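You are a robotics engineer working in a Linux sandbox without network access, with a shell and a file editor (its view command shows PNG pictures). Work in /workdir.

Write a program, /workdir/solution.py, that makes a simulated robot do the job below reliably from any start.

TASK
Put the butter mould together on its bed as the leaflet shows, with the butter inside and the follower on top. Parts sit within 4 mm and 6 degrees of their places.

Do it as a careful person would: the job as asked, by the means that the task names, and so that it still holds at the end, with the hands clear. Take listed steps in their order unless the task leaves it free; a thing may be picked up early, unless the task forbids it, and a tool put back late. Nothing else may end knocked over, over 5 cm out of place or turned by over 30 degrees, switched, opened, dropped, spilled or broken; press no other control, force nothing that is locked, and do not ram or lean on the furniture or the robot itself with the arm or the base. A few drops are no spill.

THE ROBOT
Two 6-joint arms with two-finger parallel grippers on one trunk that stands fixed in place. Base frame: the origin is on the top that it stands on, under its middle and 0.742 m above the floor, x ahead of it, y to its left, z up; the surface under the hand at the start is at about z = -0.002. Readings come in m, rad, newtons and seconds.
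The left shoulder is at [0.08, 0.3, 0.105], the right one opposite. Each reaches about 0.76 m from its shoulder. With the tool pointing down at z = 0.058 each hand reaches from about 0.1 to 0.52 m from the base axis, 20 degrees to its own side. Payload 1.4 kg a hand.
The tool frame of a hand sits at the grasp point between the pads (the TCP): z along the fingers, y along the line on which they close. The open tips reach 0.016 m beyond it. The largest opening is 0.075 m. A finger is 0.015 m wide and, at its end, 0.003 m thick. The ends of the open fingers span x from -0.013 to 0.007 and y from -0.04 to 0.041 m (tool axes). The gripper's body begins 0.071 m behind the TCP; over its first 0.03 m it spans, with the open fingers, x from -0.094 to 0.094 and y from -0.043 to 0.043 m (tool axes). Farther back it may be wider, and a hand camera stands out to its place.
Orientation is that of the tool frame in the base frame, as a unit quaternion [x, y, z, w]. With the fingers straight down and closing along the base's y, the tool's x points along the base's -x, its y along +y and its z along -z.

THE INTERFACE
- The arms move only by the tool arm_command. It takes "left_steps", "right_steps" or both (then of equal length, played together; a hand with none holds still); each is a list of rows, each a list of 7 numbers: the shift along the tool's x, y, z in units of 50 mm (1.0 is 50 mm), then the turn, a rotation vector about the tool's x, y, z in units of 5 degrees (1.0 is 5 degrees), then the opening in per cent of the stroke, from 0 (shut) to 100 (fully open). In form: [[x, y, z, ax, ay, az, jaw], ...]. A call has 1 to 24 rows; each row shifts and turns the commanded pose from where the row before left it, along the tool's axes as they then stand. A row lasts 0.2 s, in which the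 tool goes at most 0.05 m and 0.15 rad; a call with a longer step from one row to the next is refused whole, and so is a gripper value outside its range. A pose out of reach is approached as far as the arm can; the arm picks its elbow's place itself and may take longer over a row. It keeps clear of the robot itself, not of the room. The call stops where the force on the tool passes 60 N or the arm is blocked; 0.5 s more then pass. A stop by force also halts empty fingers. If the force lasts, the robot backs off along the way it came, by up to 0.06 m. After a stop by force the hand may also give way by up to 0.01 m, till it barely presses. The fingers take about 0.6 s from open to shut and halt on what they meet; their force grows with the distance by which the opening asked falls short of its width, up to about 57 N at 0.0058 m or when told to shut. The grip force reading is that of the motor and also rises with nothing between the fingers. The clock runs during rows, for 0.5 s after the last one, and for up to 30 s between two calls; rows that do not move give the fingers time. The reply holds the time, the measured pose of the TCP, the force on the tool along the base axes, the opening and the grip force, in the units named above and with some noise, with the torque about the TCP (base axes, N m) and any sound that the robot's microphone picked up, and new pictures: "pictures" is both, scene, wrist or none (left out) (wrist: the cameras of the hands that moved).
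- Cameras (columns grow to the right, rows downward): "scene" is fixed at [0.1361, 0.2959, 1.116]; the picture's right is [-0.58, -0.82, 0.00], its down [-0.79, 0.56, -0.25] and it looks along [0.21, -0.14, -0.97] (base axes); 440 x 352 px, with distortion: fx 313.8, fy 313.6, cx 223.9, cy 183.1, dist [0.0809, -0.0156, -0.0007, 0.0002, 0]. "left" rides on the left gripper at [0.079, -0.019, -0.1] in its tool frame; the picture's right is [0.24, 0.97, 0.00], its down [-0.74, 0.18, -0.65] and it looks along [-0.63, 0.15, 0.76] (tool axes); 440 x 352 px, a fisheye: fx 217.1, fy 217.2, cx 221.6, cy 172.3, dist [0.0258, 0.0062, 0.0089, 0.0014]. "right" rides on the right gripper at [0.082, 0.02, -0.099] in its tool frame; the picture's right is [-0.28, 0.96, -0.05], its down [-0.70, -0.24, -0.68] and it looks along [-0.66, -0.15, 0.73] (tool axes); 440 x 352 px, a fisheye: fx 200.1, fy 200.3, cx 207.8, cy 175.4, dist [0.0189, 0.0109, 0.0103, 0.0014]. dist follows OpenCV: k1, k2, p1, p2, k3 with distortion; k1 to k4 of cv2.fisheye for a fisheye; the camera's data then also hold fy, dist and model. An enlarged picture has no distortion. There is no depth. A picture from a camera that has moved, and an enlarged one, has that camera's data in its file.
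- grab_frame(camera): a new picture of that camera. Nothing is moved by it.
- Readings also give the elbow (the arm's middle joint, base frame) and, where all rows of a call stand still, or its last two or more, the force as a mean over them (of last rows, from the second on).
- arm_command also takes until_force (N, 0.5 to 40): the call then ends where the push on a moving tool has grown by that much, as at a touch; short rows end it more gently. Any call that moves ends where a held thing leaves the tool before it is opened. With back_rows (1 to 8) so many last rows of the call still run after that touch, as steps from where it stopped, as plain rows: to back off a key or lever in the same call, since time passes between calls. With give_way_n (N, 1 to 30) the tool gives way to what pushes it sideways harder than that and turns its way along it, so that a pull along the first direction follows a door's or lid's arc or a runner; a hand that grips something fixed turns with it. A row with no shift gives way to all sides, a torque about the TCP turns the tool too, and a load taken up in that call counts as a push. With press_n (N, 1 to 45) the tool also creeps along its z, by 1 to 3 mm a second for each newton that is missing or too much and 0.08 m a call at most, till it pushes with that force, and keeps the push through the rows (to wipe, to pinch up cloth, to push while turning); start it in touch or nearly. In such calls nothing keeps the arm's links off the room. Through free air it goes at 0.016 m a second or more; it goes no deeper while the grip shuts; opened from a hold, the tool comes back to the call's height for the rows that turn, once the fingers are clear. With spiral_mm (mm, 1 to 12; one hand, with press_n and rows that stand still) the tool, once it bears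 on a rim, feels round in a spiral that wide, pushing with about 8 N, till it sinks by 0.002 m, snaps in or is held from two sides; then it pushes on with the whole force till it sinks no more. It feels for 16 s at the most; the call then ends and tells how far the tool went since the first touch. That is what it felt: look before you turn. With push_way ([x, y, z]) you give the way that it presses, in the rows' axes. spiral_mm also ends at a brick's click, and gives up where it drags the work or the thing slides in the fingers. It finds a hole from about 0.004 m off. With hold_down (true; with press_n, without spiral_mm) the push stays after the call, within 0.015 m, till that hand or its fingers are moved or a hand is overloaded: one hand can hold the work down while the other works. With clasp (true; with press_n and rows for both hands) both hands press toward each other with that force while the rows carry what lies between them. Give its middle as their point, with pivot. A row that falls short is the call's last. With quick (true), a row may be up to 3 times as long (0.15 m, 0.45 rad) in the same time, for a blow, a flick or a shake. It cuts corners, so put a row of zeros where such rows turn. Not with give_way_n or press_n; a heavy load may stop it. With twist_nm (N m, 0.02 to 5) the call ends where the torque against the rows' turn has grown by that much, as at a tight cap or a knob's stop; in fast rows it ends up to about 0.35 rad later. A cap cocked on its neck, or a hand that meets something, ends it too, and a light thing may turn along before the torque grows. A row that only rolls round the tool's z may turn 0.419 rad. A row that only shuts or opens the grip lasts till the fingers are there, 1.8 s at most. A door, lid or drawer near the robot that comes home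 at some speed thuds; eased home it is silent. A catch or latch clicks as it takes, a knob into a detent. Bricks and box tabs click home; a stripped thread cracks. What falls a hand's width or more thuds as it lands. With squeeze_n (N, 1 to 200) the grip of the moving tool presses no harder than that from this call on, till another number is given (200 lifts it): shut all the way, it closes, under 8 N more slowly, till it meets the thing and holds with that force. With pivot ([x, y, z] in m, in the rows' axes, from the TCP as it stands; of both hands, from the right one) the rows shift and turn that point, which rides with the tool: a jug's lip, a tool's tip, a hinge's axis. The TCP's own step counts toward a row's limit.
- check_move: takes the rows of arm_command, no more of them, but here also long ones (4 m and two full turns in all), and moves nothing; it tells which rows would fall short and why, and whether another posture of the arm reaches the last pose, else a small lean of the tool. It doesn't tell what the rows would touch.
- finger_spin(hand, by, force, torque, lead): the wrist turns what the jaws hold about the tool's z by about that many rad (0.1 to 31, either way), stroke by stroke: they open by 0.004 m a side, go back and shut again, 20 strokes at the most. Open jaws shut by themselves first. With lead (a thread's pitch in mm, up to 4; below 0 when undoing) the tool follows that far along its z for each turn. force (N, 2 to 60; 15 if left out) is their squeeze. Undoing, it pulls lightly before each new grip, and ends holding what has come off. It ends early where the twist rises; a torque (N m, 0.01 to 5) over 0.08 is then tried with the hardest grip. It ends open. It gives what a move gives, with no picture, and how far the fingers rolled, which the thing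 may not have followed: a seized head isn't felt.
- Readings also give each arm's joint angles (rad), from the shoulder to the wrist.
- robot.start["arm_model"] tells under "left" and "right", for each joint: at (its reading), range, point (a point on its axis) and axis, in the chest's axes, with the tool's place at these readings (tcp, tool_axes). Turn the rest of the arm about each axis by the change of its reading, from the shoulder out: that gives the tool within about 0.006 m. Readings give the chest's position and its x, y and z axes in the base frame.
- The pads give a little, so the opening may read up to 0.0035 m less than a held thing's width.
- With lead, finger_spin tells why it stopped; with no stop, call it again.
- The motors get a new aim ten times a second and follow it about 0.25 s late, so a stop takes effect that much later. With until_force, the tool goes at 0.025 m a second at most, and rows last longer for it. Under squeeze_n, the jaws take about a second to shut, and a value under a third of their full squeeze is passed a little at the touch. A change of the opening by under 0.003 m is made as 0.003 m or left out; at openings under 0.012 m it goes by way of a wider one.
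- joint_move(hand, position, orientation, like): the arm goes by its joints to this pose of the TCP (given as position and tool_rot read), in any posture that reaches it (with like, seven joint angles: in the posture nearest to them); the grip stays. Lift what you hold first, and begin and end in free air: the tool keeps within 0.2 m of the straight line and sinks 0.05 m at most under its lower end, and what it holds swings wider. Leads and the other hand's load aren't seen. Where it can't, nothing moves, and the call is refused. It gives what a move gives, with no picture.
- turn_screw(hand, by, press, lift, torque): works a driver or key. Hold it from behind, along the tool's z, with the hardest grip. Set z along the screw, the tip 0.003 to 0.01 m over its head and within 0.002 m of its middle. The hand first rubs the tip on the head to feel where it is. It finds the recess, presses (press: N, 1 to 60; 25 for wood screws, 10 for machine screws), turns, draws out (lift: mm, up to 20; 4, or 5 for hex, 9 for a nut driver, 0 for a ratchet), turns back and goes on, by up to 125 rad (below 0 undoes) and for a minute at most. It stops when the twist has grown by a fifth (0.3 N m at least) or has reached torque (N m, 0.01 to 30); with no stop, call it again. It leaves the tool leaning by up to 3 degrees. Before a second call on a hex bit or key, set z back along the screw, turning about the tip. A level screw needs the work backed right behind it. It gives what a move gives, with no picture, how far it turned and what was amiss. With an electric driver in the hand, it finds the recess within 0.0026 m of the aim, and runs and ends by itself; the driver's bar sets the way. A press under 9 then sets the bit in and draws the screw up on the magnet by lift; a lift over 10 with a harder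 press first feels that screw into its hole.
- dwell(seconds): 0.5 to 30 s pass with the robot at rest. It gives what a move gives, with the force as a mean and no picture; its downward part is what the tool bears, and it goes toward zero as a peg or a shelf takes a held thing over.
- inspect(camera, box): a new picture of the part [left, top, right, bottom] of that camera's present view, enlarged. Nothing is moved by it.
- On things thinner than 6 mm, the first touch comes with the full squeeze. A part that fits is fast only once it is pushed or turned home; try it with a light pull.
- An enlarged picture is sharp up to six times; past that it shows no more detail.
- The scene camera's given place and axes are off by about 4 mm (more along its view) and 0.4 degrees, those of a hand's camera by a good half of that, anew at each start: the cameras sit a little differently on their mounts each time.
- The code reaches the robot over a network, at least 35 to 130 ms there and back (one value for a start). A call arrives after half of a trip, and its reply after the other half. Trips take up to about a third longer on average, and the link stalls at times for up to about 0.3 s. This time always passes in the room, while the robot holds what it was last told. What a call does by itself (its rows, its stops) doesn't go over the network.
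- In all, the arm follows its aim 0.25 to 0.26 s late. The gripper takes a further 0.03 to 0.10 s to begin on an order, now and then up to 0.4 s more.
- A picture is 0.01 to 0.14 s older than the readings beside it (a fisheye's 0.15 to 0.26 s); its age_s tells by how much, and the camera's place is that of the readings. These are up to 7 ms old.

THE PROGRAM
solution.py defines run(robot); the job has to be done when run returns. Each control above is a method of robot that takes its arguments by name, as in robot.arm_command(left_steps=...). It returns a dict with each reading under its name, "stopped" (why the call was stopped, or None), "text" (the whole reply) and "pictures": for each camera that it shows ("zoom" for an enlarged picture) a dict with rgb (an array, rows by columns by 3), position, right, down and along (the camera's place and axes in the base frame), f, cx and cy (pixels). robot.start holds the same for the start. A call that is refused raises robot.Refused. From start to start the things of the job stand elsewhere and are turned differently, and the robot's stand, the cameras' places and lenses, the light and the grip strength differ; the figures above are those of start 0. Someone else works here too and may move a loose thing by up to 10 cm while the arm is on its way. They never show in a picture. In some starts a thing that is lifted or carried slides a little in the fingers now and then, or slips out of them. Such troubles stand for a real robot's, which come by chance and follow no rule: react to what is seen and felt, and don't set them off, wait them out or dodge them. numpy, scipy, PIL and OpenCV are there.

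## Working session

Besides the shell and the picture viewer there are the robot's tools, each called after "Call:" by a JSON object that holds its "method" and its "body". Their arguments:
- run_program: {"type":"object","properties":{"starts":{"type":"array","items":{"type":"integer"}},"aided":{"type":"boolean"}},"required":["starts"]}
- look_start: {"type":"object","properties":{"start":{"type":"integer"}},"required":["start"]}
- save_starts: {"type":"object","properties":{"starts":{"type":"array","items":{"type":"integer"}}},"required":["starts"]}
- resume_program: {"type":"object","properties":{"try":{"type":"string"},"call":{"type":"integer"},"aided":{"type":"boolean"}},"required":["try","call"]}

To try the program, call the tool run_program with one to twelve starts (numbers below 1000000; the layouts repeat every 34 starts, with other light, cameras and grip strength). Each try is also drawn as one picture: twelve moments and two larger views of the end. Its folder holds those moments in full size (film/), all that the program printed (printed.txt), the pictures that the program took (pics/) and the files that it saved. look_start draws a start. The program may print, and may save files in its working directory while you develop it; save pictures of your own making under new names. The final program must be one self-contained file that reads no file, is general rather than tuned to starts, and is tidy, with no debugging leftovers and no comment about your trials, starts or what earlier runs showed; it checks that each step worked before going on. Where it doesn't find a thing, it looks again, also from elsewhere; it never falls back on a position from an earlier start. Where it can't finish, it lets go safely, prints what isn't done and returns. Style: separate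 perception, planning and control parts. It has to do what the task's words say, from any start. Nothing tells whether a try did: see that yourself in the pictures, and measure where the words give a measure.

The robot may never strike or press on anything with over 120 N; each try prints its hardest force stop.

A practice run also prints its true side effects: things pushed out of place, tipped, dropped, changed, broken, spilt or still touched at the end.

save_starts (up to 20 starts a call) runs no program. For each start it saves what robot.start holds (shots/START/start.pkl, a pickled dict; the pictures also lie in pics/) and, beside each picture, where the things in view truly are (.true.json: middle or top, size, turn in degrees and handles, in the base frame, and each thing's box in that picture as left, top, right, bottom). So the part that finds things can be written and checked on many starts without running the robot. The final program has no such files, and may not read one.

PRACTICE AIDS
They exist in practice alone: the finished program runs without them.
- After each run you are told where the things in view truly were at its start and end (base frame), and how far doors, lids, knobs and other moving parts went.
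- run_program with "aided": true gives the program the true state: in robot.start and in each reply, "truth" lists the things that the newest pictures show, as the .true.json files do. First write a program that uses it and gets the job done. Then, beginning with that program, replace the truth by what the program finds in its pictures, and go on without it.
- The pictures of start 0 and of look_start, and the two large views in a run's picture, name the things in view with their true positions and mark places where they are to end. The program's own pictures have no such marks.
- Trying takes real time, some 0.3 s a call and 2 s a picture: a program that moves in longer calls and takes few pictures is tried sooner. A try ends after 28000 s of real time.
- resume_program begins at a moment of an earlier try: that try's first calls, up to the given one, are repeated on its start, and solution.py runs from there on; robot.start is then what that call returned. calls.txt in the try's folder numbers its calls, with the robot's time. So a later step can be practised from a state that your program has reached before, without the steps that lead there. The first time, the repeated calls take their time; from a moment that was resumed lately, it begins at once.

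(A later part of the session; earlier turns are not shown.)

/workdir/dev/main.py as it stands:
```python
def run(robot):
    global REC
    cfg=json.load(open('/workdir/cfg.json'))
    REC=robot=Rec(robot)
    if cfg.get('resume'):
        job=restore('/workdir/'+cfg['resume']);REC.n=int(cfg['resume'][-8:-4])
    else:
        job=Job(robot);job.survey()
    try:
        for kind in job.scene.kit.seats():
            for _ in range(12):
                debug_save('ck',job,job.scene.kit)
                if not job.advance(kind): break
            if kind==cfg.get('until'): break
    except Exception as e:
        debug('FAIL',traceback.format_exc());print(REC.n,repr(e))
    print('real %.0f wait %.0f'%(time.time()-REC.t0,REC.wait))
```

View /tmp/a.png

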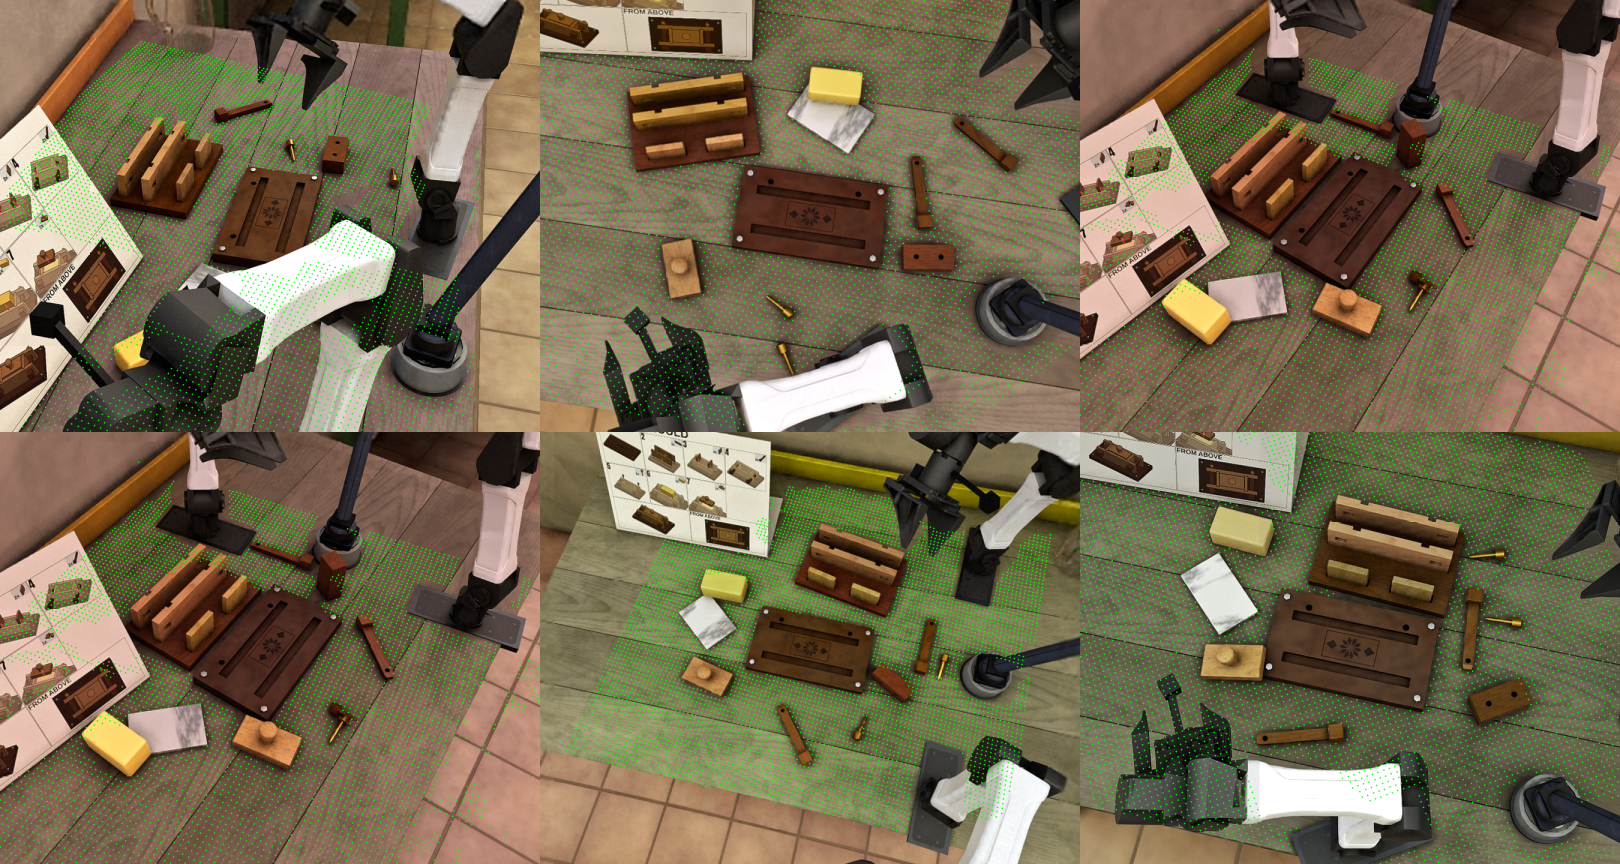

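```bash
cd /workdir && ls && wc -l src/*.py dev/*.py && cat mk.sh
```

```text
cfg.json
dev
mk.sh
mont.py
pics
runs
shots
solution.py
src
start0
sv
   174 src/a_head.py
   175 src/b_shapes.py
   216 src/c_kit.py
   254 src/d_vision.py
   178 src/e_search.py
   398 src/f_scene.py
   159 src/g_room.py
   203 src/h_route.py
   125 src/i_control.py
   196 src/j_job.py
    12 dev/a4.py
    34 dev/ba.py
    35 dev/basic.py
    10 dev/cal2.py
    27 dev/det.py
    29 dev/e1.py
    36 dev/e2.py
    35 dev/e3.py
    47 dev/e4.py
    51 dev/fingers.py
    58 dev/harness.py
    14 dev/lib.py
     9 dev/look.py
    17 dev/main.py
     6 dev/mksv.py
    16 dev/plan.py
    35 dev/pshapes.py
    29 dev/rect.py
    33 dev/stat.py
    19 dev/why.py
  2630 total
#!/bin/bash
# usage: mk.sh '{"resume":"runs/../ck_0123.pkl","until":"end"}'
cd /workdir; echo "${1:-{\}}" > cfg.json; cat src/*.py dev/harness.py dev/main.py > solution.py; python -c "import ast;ast.parse(open('solution.py').read())"
```

```bash
cd /workdir && cat src/a_head.py src/b_shapes.py src/c_kit.py
```

```text
"""Assembles the butter mould: sides, ends, tie bars, pins, butter, follower.

The file has five parts: geometry and models, perception, planning, control, and the job itself.
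Poses are 4x4 matrices, lengths are metres and angles radians unless a name says otherwise.
"""
import itertools

import cv2
import numpy as np
from scipy import ndimage, optimize
from scipy.spatial import ConvexHull
from scipy.spatial.distance import cdist
from scipy.spatial.transform import Rotation

cv2.setNumThreads(1)

MM = 0.001
DEG = np.pi / 180
UP = np.array([0.0, 0.0, 1.0])
HANDS = ("left", "right")


class Trouble(Exception):
    """A step did not work."""


# ======================================================================================
# Geometry
# ======================================================================================

def unit(v):
    v = np.asarray(v, float)
    return v / np.maximum(np.linalg.norm(v, axis=-1, keepdims=True), 1e-12)


def norm(v):
    return np.linalg.norm(v, axis=-1)


def wrap(angle):
    return (angle + np.pi) % (2 * np.pi) - np.pi


def pose(rotation=None, position=(0, 0, 0)):
    out = np.eye(4)
    if rotation is not None:
        out[:3, :3] = rotation
    out[:3, 3] = position
    return out


def shift(x=0.0, y=0.0, z=0.0):
    return pose(None, (x, y, z))


def turn(x=0.0, y=0.0, z=0.0):
    return pose(cv2.Rodrigues(np.array([x, y, z], float))[0])


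def inverse(t):
    out = np.zeros_like(t)
    back = np.swapaxes(t[..., :3, :3], -1, -2)
    out[..., :3, :3] = back
    out[..., :3, 3] = -np.einsum("...ij,...j->...i", back, t[..., :3, 3])
    out[..., 3, 3] = 1
    return out


def apply(t, points):
    return np.asarray(points, float) @ t[:3, :3].T + t[:3, 3]


def rotvec(rotation):
    return Rotation.from_matrix(rotation[..., :3, :3]).as_rotvec()


def nudged(t, twist):
    """The pose shifted by twist[:3] and turned by twist[3:] in its own axes."""
    return t @ shift(*twist[:3]) @ turn(*twist[3:])


def twist_between(a, b):
    """The twist for which nudged(a, twist) is b."""
    step = inverse(a) @ b
    return np.concatenate([step[..., :3, 3], rotvec(step)], axis=-1)


def blend(a, b, share):
    return nudged(a, twist_between(a, b) * share)


def carry(t):
    """The matrix that turns a twist of the pose t into the same motion of the frame it is given in."""
    out = np.zeros((6, 6))
    out[:3, :3] = out[3:, 3:] = t[:3, :3]
    out[:3, 3:] = np.cross(t[:3, 3], t[:3, :3].T).T
    return out


def heading(t):
    return np.arctan2(t[1, 0], t[0, 0])


def lean(t):
    """The angle between the pose's z axis and the vertical."""
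    return np.arccos(np.clip(t[2, 2], -1, 1))


def axis_turns(axis, angles):
    """Rotation matrices about the x (0), y (1) or z (2) axis."""
    i, j = (axis + 1) % 3, (axis + 2) % 3
    out = np.zeros(np.shape(angles) + (3, 3))
    out[..., axis, axis] = 1
    out[..., i, i] = out[..., j, j] = np.cos(angles)
    out[..., j, i] = np.sin(angles)
    out[..., i, j] = -np.sin(angles)
    return out


class Kinematics:
    """One arm. Its joints are swing, shoulder, elbow, wrist pitch, wrist yaw and roll."""

    SHOULDER_OUT, SHOULDER_HEIGHT = 0.02, 0.105
    UPPER, FORE, FORE_BEND, WRIST = 0.264, 0.25224, 0.24017, 0.074
    TOOL = np.array([0.0441, 0.0, 0.16625])
    LOW = np.array([-2.58, -1.535, 0.30, -1.535, -1.535, -2.059])
    HIGH = np.array([2.58, 2.059, 3.05, 1.535, 1.535, 2.059])

    def __init__(self, hand):
        self.side = 1 if hand == "left" else -1
        self.foot = np.array([0.06, 0.3 * self.side, 0.0])

    def chain(self, q):
        """Shoulder, elbow, wrist pitch and wrist yaw points, and the tool pose."""
        q = np.asarray(q, float)
        out = np.stack([np.cos(q[..., 0]), np.sin(q[..., 0]), 0 * q[..., 0]], -1)
        points = [self.foot + self.SHOULDER_OUT * out + self.SHOULDER_HEIGHT * UP]
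        pitch = q[..., 1] + q[..., 2] + q[..., 3]
        links = ((self.UPPER, q[..., 1]), (self.FORE, q[..., 1] + q[..., 2] - self.FORE_BEND), (self.WRIST, pitch))
        for length, angle in links:
            points.append(points[-1] + length * (np.sin(angle)[..., None] * out + np.cos(angle)[..., None] * UP))
        tool = np.zeros(q.shape[:-1] + (4, 4))
        tool[..., :3, :3] = (axis_turns(2, q[..., 0]) @ axis_turns(1, pitch)
                             @ axis_turns(0, q[..., 4]) @ axis_turns(2, q[..., 5]))
        tool[..., :3, 3] = points[-1] + tool[..., :3, :3] @ self.TOOL
        tool[..., 3, 3] = 1
        return np.stack(points, -2), tool

    def forward(self, q):
        return self.chain(q)[1]

    def jacobian(self, q):
        """The tool's twist for a turn of each joint, as columns."""
        return twist_between(self.forward(q), self.forward(q + 1e-5 * np.eye(6))).T / 1e-5

    def solve(self, tool):
        """Joint angles for tool poses; margin() tells whether the arm can take them."""
        wrist = tool[..., :3, 3] - tool[..., :3, :3] @ self.TOOL - self.foot
        swing = np.arctan2(wrist[..., 1], wrist[..., 0])
        r = axis_turns(2, -swing) @ tool[..., :3, :3]
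        pitch = np.arctan2(r[..., 0, 2], r[..., 2, 2]) % (2 * np.pi)
        yaw = -np.arcsin(np.clip(r[..., 1, 2], -1, 1))
        roll = np.arctan2(r[..., 1, 0], r[..., 1, 1])
        out = norm(wrist[..., :2]) - self.SHOULDER_OUT - self.WRIST * np.sin(pitch)
        up = wrist[..., 2] - self.SHOULDER_HEIGHT - self.WRIST * np.cos(pitch)
        cosine = (out ** 2 + up ** 2 - self.UPPER ** 2 - self.FORE ** 2) / (2 * self.UPPER * self.FORE)
        bend = np.arccos(np.clip(cosine, -1, 1)) - np.maximum(cosine - 1, 0)
        shoulder = np.arctan2(out, up) - np.arctan2(self.FORE * np.sin(bend), self.UPPER + self.FORE * np.cos(bend))
        elbow = bend + self.FORE_BEND
        return np.stack([swing, shoulder, elbow, pitch - shoulder - elbow, yaw, roll], -1)

    def margin(self, q):
        """The angle left to the nearest joint limit; negative where out of reach."""
        return np.minimum(q - self.LOW, self.HIGH - q).min(-1)


# ======================================================================================
# Models of the things
# ======================================================================================

TABLE, WALNUT, MAPLE, TEAK, BRASS, BUTTER, BEECH, WHITE, HOLE, ROBOT = range(10)
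TINTS, TINT_SPREADS = np.array([       # counted from the table's tint
    [(0.0, 0.0, 0.0), (0.3, 0.055, 0.028)], [(-0.5, 0.3, 0.16), (0.33, 0.2, 0.09)],
    [(-0.15, 0.53, 0.03), (0.4, 0.2, 0.1)], [(-0.55, 0.55, 0.19), (0.4, 0.27, 0.12)],
    [(-0.35, 0.7, -0.07), (0.45, 0.35, 0.1)], [(0.35, 0.44, -0.16), (0.25, 0.2, 0.07)],
    [(0.0, 0.46, 0.04), (0.35, 0.16, 0.09)], [(0.5, -0.1, -0.03), (0.2, 0.12, 0.06)],
    [(-1.2, 0.0, 0.05), (0.4, 0.2, 0.1)], [(-0.8, -0.35, -0.03), (0.4, 0.2, 0.1)]], np.float32).transpose(1, 0, 2)
TINT_AXES = np.array([(0.25, 0.35, 0.15), (0.95, 0.07, -0.87), (0.825, -1.2, 0.375)], np.float32)


def tint(rgb):
    """Lightness, warmth and redness; their differences do not depend on exposure or colour cast."""
    return np.log(np.asarray(rgb, np.float32) + 10) @ TINT_AXES.T


class Shape:
    """Convex solids, given in mm, with sample points along the edges that a camera can see."""

    def __init__(self, scale=1.0, spacing=1.5):
        self.mm, self.spacing = scale * MM, spacing
        self.hulls, self.materials, self.planes, self.lines, self.blocks = [], [], [], [], []

    def line(self, a, b, radius=(0, 0), outward=(0, 0, 0), hand=0, crease=False):
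        """An edge. With a radius it is the outline of a rounded part, on one hand of its core."""
        a, b = np.array(a, float), np.array(b, float)
        count = max(1, int(norm(b - a) / self.spacing))
        for share in (np.arange(count) + 0.5) / count:
            self.lines.append([*(a + share * (b - a)), *unit(b - a), radius[0] + share * (radius[1] - radius[0]),
                               *outward, hand, crease])

    def ring(self, x, y, z, radius):
        for a in np.linspace(0, 2 * np.pi, int(2 * np.pi * radius / self.spacing) + 4, endpoint=False):
            c, s = np.cos(a), np.sin(a)
            self.lines.append([x + radius * c, y + radius * s, z, -s, c, 0, 0, 0, 0, 0, 0, 0])

    def solid(self, points, material, edges=True):
        hull = ConvexHull(np.array(points, float))
        self.hulls.append(hull.points[hull.vertices] * self.mm)
        self.materials.append(material)
        self.planes.append(np.unique(hull.equations.round(5), axis=0))
        for i, j in [(i, j) for i, near in enumerate(hull.neighbors) for j in near if edges and i < j]:
            if hull.equations[i, :3] @ hull.equations[j, :3] < 0.8:
                self.line(*hull.points[np.intersect1d(hull.simplices[i], hull.simplices[j])], crease=True)

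    def box(self, spans, material, cuts=(), edges=True):
        """A box given by its three spans, less the boxes in cuts."""
        pieces = [np.array(spans, float)]
        for cut in np.array(cuts, float):
            left = []
            for piece in pieces:
                if (piece[:, 0] >= cut[:, 1]).any() or (piece[:, 1] <= cut[:, 0]).any():
                    left.append(piece)
                    continue
                for axis, end in itertools.product((1, 0, 2), (0, 1)):
                    if piece[axis, 0] < cut[axis, end] < piece[axis, 1]:
                        left.append(piece.copy())
                        left[-1][axis, 1 - end] = piece[axis, end] = cut[axis, end]
            pieces = left
        for piece in pieces:
            self.solid(list(itertools.product(*piece)), material, edges)

    def rounded_box(self, spans, radius, material):
        core = np.array(spans, float) + (radius, -radius)
        corners = np.array(list(itertools.product(*core)))
        signs = np.array(list(itertools.product((-1, 1), repeat=3)))
        self.solid(np.concatenate([corners + signs * way * radius for way in np.eye(3)]), material, False)
        for i, j in itertools.combinations(range(8), 2):
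            if signs[i] @ signs[j] == 1:
                for hand in (-1, 0, 1):
                    self.line(corners[i], corners[j], (radius, radius), unit(signs[i] + signs[j]), hand)

    def turned(self, profile, material, x=0.0, y=0.0, rings=()):
        """A convex round part on an upright axis, from its (height, radius) profile."""
        angles = np.arange(12) * np.pi / 6
        self.solid([(x + r * np.cos(a), y + r * np.sin(a), z) for z, r in profile for a in angles], material, False)
        for (z0, r0), (z1, r1) in zip(profile, profile[1:]):
            for hand in (-1, 1) if abs(z1 - z0) > 3 else ():
                self.line((x, y, z0), (x, y, z1), (r0, r1), hand=hand)
        for i in rings:
            self.ring(x, y, *profile[i])

    def hole(self, x, y, z, radius):
        self.turned([(z - 1, radius), (z + 0.05, radius)], HOLE, x, y, rings=[1])

    def finish(self, *blocks):
        """Packs the shape for use; blocks are the boxes that a hand has to keep off."""
        rows = np.array(self.lines, float).reshape(-1, 12)
        rows = rows[np.unique((rows[:, [0, 1, 2, 10]] * (1, 1, 1, 9) / self.spacing * 1.5).round(), axis=0,
                              return_index=True)[1]]
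        across = unit(np.cross(rows[:, 3:6], (0.21, 0.47, 0.86)))
        filled = 0
        for a in np.arange(8) * np.pi / 4:
            probe = rows[:, :3] + 0.3 * (np.cos(a) * across + np.sin(a) * np.cross(rows[:, 3:6], across))
            filled = filled + np.any([(probe @ p[:, :3].T + p[:, 3]).max(1, initial=-9) < 0 for p in self.planes], 0)
        rows = rows[(rows[:, 11] == 0) | ((filled != 4) & (filled != 8))]
        self.cores, self.tangents, self.radii = rows[:, :3] * self.mm, rows[:, 3:6], rows[:, 6] * self.mm
        self.outwards, self.hands = rows[:, 7:10], rows[:, 10]
        self.owners = np.concatenate([np.full(len(p), i) for i, p in enumerate(self.planes)])
        self.planes = np.concatenate(self.planes) * (1, 1, 1, self.mm) + (0, 0, 0, 0.02 * MM)
        self.materials = np.array(self.materials)
        self.corners = np.concatenate(self.hulls)
        self.centre = (self.corners.min(0) + self.corners.max(0)) / 2
        self.radius = norm(self.corners - self.centre).max()
        self.blocks = np.array(blocks, float).reshape(-1, 3, 2) * self.mm
        return self

    def edges(self, eye):
        """Edge points and their directions as seen from a point, hidden ones included."""
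        sight = unit(self.cores - eye)
        aside = unit(np.cross(self.tangents, sight)) * self.hands[:, None]
        bevel = norm(self.outwards) > 0
        facing = np.where(self.hands == 0, -(sight * self.outwards).sum(1) - 0.1, (aside * self.outwards).sum(1))
        keep = ~bevel | (facing > 0.707)
        points = self.cores + self.radii[:, None] * np.where(self.hands[:, None] == 0, self.outwards, aside)
        return points[keep], self.tangents[keep]

    def cast(self, eye, rays):
        """For each ray, one over the length to its first hit (0 for none) and the material there."""
        near, material = np.zeros(len(rays)), np.zeros(len(rays), int)
        to_centre = self.centre - eye
        aimed = np.flatnonzero(norm(np.cross(unit(rays), to_centre)) < self.radius)
        height = self.planes[:, :3] @ eye + self.planes[:, 3]
        front = height > 0
        solids = np.intersect1d(self.owners[front], self.owners[~front])
        if len(aimed) and len(solids):
            bounds = []
            for side, pick in ((front, np.minimum), (~front, np.maximum)):
                side = side & np.isin(self.owners, solids)
                slopes = (self.planes[side, :3] / -height[side, None]).astype(np.float32)
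                bounds.append(pick.reduceat(slopes @ rays[aimed].T.astype(np.float32),
                                            np.searchsorted(self.owners[side], solids)))
            hits = np.where(bounds[0] > np.maximum(bounds[1], 0), bounds[0], 0)
            near[aimed], material[aimed] = hits.max(0), self.materials[solids[hits.argmax(0)]]
        return near, material


def about(centre, size):
    return centre - size / 2, centre + size / 2


class Frame:
    """A pose that rides on another one, or stands in the world; doubt is its covariance."""

    def __init__(self, local=None, parent=None):
        self.local, self.parent = np.eye(4) if local is None else local, parent
        self.doubt = np.zeros((6, 6))

    @property
    def world(self):
        return self.local if self.parent is None else self.parent.world @ self.local

    def lineage(self):
        return [self] + (self.parent.lineage() if self.parent else [])

    def attach(self, parent):
        self.local = self.world if parent is None else inverse(parent.world) @ self.world
        self.parent = parent


class Body(Frame):
    """A shape at a pose."""

    def __init__(self, kind, shape, local=None, parent=None):
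        super().__init__(local, parent)
        self.kind, self.shape = kind, shape

    @property
    def centre(self):
        return apply(self.world, self.shape.centre)


class Kit:
    """The mould's parts at one scale, and where they belong on the bed and in the holder.

    The bed's frame has its origin in the middle of the mould's floor, x along the grooves and
    y toward the pin holes. A part's origin is in the middle of its underside; a bar's lies under
    its head, with x toward the tip, and a pin's in its head, with z away from the tip.
    """

    MASSES = dict(side=0.14, end=0.03, bar=0.03, pin=0.05, butter=0.22, follower=0.08)

    def __init__(self, scale):
        self.scale, self.mm = scale, scale * MM
        spacings = dict(bed=2, holder=3, side=1.5, end=1.5, bar=1, pin=0.7, butter=2, follower=1.5, block=2)
        self.shapes = {kind: getattr(self, kind)(Shape(scale, spacing)) for kind, spacing in spacings.items()}

    def at(self, x=0.0, y=0.0, z=0.0, degrees=0.0):
        return shift(x * self.mm, y * self.mm, z * self.mm) @ turn(z=degrees * DEG)

    def body(self, kind, local=None, parent=None):
        return Body(kind, self.shapes[kind], local, parent)

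    @staticmethod
    def bed(shape):
        plate = [about(0, 269.6), (-75, 80), (-22, 0)]
        shape.box(plate, WALNUT, [[about(0, 211.6), about(y, 17.2), (-8, 1)] for y in (-37, 37)])
        bolts = list(itertools.product((-122, 122), (-60, 65)))
        for x, y in bolts:
            shape.solid([(x + 5.6 * np.sin(a), y + 5.6 * np.cos(a), z)
                         for a in np.arange(6) * np.pi / 3 for z in (0, 4)], WHITE)
        for x in (-82, 82):
            shape.hole(x, 55, 0, 5.25)
        return shape.finish(plate, *[[about(x, 12), about(y, 12), (0, 4)] for x, y in bolts])

    @staticmethod
    def holder(shape):
        plate = [about(0, 236), about(0, 156), (0, 18)]
        shape.box(plate, TEAK)
        return shape.finish(plate)

    @staticmethod
    def side(shape):
        board = [about(0, 210), about(0, 16), (0, 66)]
        mortises = [[about(x, 19.8), (-9, 9), (29.6, 44)] for x in (-82, 82)]
        dados = [[about(x, 13.4), (2, 9), (-1, 67)] for x in (-58, 58)]
        shape.box(board, MAPLE, mortises + dados)
        return shape.finish(board)

    @staticmethod
    def end(shape):
        board = [about(0, 68.4), about(0, 12), (0, 58)]
        shape.rounded_box(board, 1.3, MAPLE)
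        return shape.finish(board)

    @staticmethod
    def bar(shape):
        head, shaft = [about(0, 24), about(0, 26), (0, 24)], [(12, 121), about(0, 17.9), (0, 12)]
        shape.rounded_box(head, 2.0, TEAK)
        shape.solid(list(itertools.product(*shaft)) + list(itertools.product([127], about(0, 12.4), (2.4, 9.6))), TEAK)
        shape.hole(113, 0, 12, 4.1)
        return shape.finish(head, [(12, 127), about(0, 18), (0, 12)])

    @staticmethod
    def pin(shape):
        shape.turned([(-8, 9), (6, 9), (8, 7)], BRASS, rings=[0, 1, 2])
        shape.turned([(-52, 2), (-46, 3.5), (-8, 3.5)], BRASS, rings=[0])
        return shape.finish([about(0, 17), about(0, 17), (-8, 8)], [about(0, 7), about(0, 7), (-52, -8)])

    @staticmethod
    def butter(shape):
        pat = [about(0, 98), about(0, 53), (0, 46)]
        shape.rounded_box(pat, 5.0, BUTTER)
        return shape.finish(pat)

    @staticmethod
    def follower(shape):
        plate = [about(0, 100.8), about(0, 55.8), (0, 18)]
        shape.rounded_box(plate, 2.0, BEECH)
        shape.turned([(18, 10.5), (41, 10.5)], BEECH)
        shape.turned([(41, 13), (43, 15), (51, 15), (53, 13)], BEECH, rings=[1, 2])
        return shape.finish(plate, [about(0, 28), about(0, 28), (18, 53)])

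    @staticmethod
    def block(shape):
        block = [about(0, 90), about(0, 44), about(0, 32)]
        shape.box(block, TEAK)
        return shape.finish(block)

    def in_holder(self):
        return [("side", self.at(0, 6, 5)), ("side", self.at(0, 56, 5)),
                ("end", self.at(-55, -56, 5)), ("end", self.at(55, -56, 5))]

    def seats(self):
        """Where the parts belong on the bed, in the leaflet's order."""
        return dict(side=[self.at(0, -37, -8), self.at(0, 37, -8, 180)],
                    end=[self.at(x, 0, 0, 90) for x in (-58, 58)],
                    bar=[self.at(x, -57.5, 21.6, 90) for x in (-82, 82)],
                    pin=[self.at(x, 55.3, 41.6) for x in (-82, 82)],
                    butter=[self.at()], follower=[self.at(z=46)])

    @staticmethod
    def symmetries(kind):
        count = dict(side=1, bar=1, pin=24).get(kind, 2)
        return np.array([turn(z=2 * np.pi * k / count) for k in range(count)])

    def rests(self, kind):
        """The ways in which a thing can lie on a level top, the usual one first."""
        quarter, half = turn(x=np.pi / 2), turn(x=np.pi)
        return {
            "bed": [self.at(z=22)],
            "side": [self.at(), self.at(0, 33, 8) @ quarter, self.at(0, -33, 8) @ quarter.T],
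            "end": [self.at(), self.at(0, 29, 6) @ quarter],
            "bar": [self.at(-50), self.at(-50, 9, 13) @ turn(y=2 * DEG) @ quarter,
                    self.at(-50, -9, 13) @ turn(y=2 * DEG) @ quarter.T, self.at(-50, 0, 25) @ turn(y=6 * DEG) @ half],
            "pin": [self.at(-15, 0, 10) @ turn(y=-82.5 * DEG), self.at(z=8) @ half,
                    self.at(-15, 0, 11) @ turn(y=-110 * DEG), self.at(-15, 0, 26) @ turn(y=-62 * DEG)],
            "butter": [self.at(), self.at(0, 23, 26.5) @ quarter],
            "block": [self.at(z=16), self.at(z=22) @ quarter, self.at(z=45) @ turn(y=np.pi / 2)],
        }.get(kind, [self.at()])


def leaflet_shape(scale):
    """A card that leans back, toward y; the hands keep off a flight of steps that covers it."""
    shape = Shape(scale, 6)
    shape.solid([(x, 153 * share + back, 265 * share) for x in about(0, 420) for share in (0, 1) for back in (0, 2)], WHITE)
    return shape.finish(*[[about(0, 430), (19 * k, 200), (0, 33.5 * (k + 1))] for k in range(8)])


def robot_shape(*boxes):
    shape = Shape()
    for spans in boxes:
        shape.box(spans, ROBOT, edges=False)
    return shape.finish(*boxes)


class Figure:
    """The bulk of one arm: solids that hide things from a camera, and balls that keep it off them."""

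    FINGER = np.array([(16, -3, 7, 3), (-15, -29, 10, 7.5), (-37, -49, 12, 17), (-48, -66, 13, 22),
                       (-54, -90, 13, 24), (-71, -92, 13, 24)], float)     # z, least x, most x, thickness
    FINGER_EDGES = np.array([[(-1.4, -0.05, 15.8), (-5, -0.3, 13), (-16.1, -0.35, 0), (-33.9, 0.8, -20), (-48.9, 1.8, -37)],
                             [(6.2, 0.3, 15.9), (8.5, 2.0, 12), (7.7, 4.55, 0), (8.3, 7.1, -15), (8.1, 13.8, -30)]])
    PALM = robot_shape([(-100, 12), (-45, 45), (-92, -62)], [(-75, -13), (-31, 31), (-200, -92)])
    LINKS = [robot_shape([(-33, 33), (-38, 38), (-35, 295)]),
             robot_shape([(-92, -28), (-32, 32), (0, 280)], [(-92, 38), (-48, 48), (-38, 75)]),
             robot_shape([(-92, 36), (-38, 38), (-112, 35)])]
    CAMERA = robot_shape([(-16, 16), (-16, 16), (-20, 14)])

    def __init__(self, hand, mount):
        self.kin, self.mount = Kinematics(hand), mount
        self.fingers = {sign: self.finger(sign) for sign in (-1, 1)}
        self.gloves = {sign: self.glove(sign) for sign in (-1, 1)}
        self.stalk = Shape()
        ends = np.array([(-20, 0, -120), mount[:3, 3] / MM - (0, 0, 5)])
        self.stalk.solid([end + (0, y, z) for end in ends for y in (-7, 7) for z in (-7, 7)], ROBOT, False)
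        self.stalk.finish()

    @classmethod
    def finger(cls, sign):
        """The part of a finger by whose outline its own camera finds its place."""
        shape, edges = Shape(1.0, 1.0), cls.FINGER_EDGES * (1, sign, 1)
        shape.line(*edges[:, 0])
        for i in range(edges.shape[1] - 1):
            inner, outer = edges[:, i:i + 2]
            shape.solid([*inner, *outer, *(outer * (1, 0.1, 1))], ROBOT, False)
            shape.line(*inner)
            shape.line(*outer)
        return shape.finish()

    @classmethod
    def glove(cls, sign):
        shape = Shape()
        for upper, lower in zip(cls.FINGER, cls.FINGER[1:]):
            shape.solid([(x, sign * y, z + 0.5) for z, x0, x1, thick in (upper, lower)
                         for x in (x0 - 1, x1) for y in (-0.4, thick + 0.5)], ROBOT, False)
        return shape.finish()

    def link_poses(self, q):
        q = np.asarray(q, float)
        points = self.kin.chain(q)[0]
        out = np.zeros(q.shape[:-1] + (3, 4, 4))
        out[..., :3, :3] = axis_turns(2, q[..., :1]) @ axis_turns(1, np.cumsum(q[..., 1:4], -1))
        out[..., :3, 3], out[..., 3, 3] = points[..., [0, 1, 3], :], 1
        return out

    def hand_balls(self, opening):
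        """Centres (tool frame) and radii of balls that cover the hand, with some room to spare."""
        balls = []
        for z in (14.5, 10, 4, -4, -14, -26, -38, -50, -62):
            x0, x1, thick = (np.interp(-z, -self.FINGER[:, 0], self.FINGER[:, i]) for i in (1, 2, 3))
            r = thick / 2
            for x in np.linspace(x0 + r, x1 - r, int((x1 - x0) / max(thick, 9)) + 1):
                balls += [(x, sign * (opening / MM / 2 + r), z, r + (15 - z) * 0.07) for sign in (-1, 1)]
        balls += [(x, y, -80, 22) for x in (-84, -44, -4) for y in (-29, 0, 29)]
        balls += [(-50, 0, -112, 45), (-44, 0, -140, 40), (-44, 0, -170, 45)]
        camera = self.mount[:3, 3] / MM
        balls += [(*camera, 25), (*(0.65 * camera + (-7, 0, -45)), 14), (*(0.35 * camera + (-13, 0, -80)), 14)]
        return np.array(balls) * MM

    def arm_balls(self, q):
        """Centres (world) and radii of balls that cover upper arm, forearm and wrist."""
        local = np.array([(0, 0, 70, 45), (0, 0, 135, 42), (0, 0, 200, 42), (1, 0, 0, 58), (1, -55, 40, 55),
                          (1, -60, 110, 42), (1, -60, 175, 42), (2, 0, -74, 50), (2, -55, -55, 48), (2, -60, 0, 50)])
        poses = self.link_poses(q)[..., local[:, 0], :3, :]
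        centres = poses[..., 3] + (poses[..., 0] * local[:, 1:2] + poses[..., 2] * local[:, 2:3]) * MM
        return centres, local[:, 3] * MM


def robot_stand():
    """The arms' feet and the mast between them."""
    foot = robot_shape([(-40, 40), (-102, 102), (-10, 20)], [(-42, 52), (-45, 45), (0, 140)])
    mast = robot_shape([(-50, 50), (-50, 50), (-10, 70)], [(-40, 28), (-28, 28), (0, 130)])
    pole = robot_shape([(-22, 22), (-22, 22), (0, 750)])
    return [Body("robot", foot, shift(*Kinematics(hand).foot)) for hand in HANDS] + [
        Body("robot", mast), Body("robot", pole, shift(z=0.08) @ turn(y=-16 * DEG))]
```

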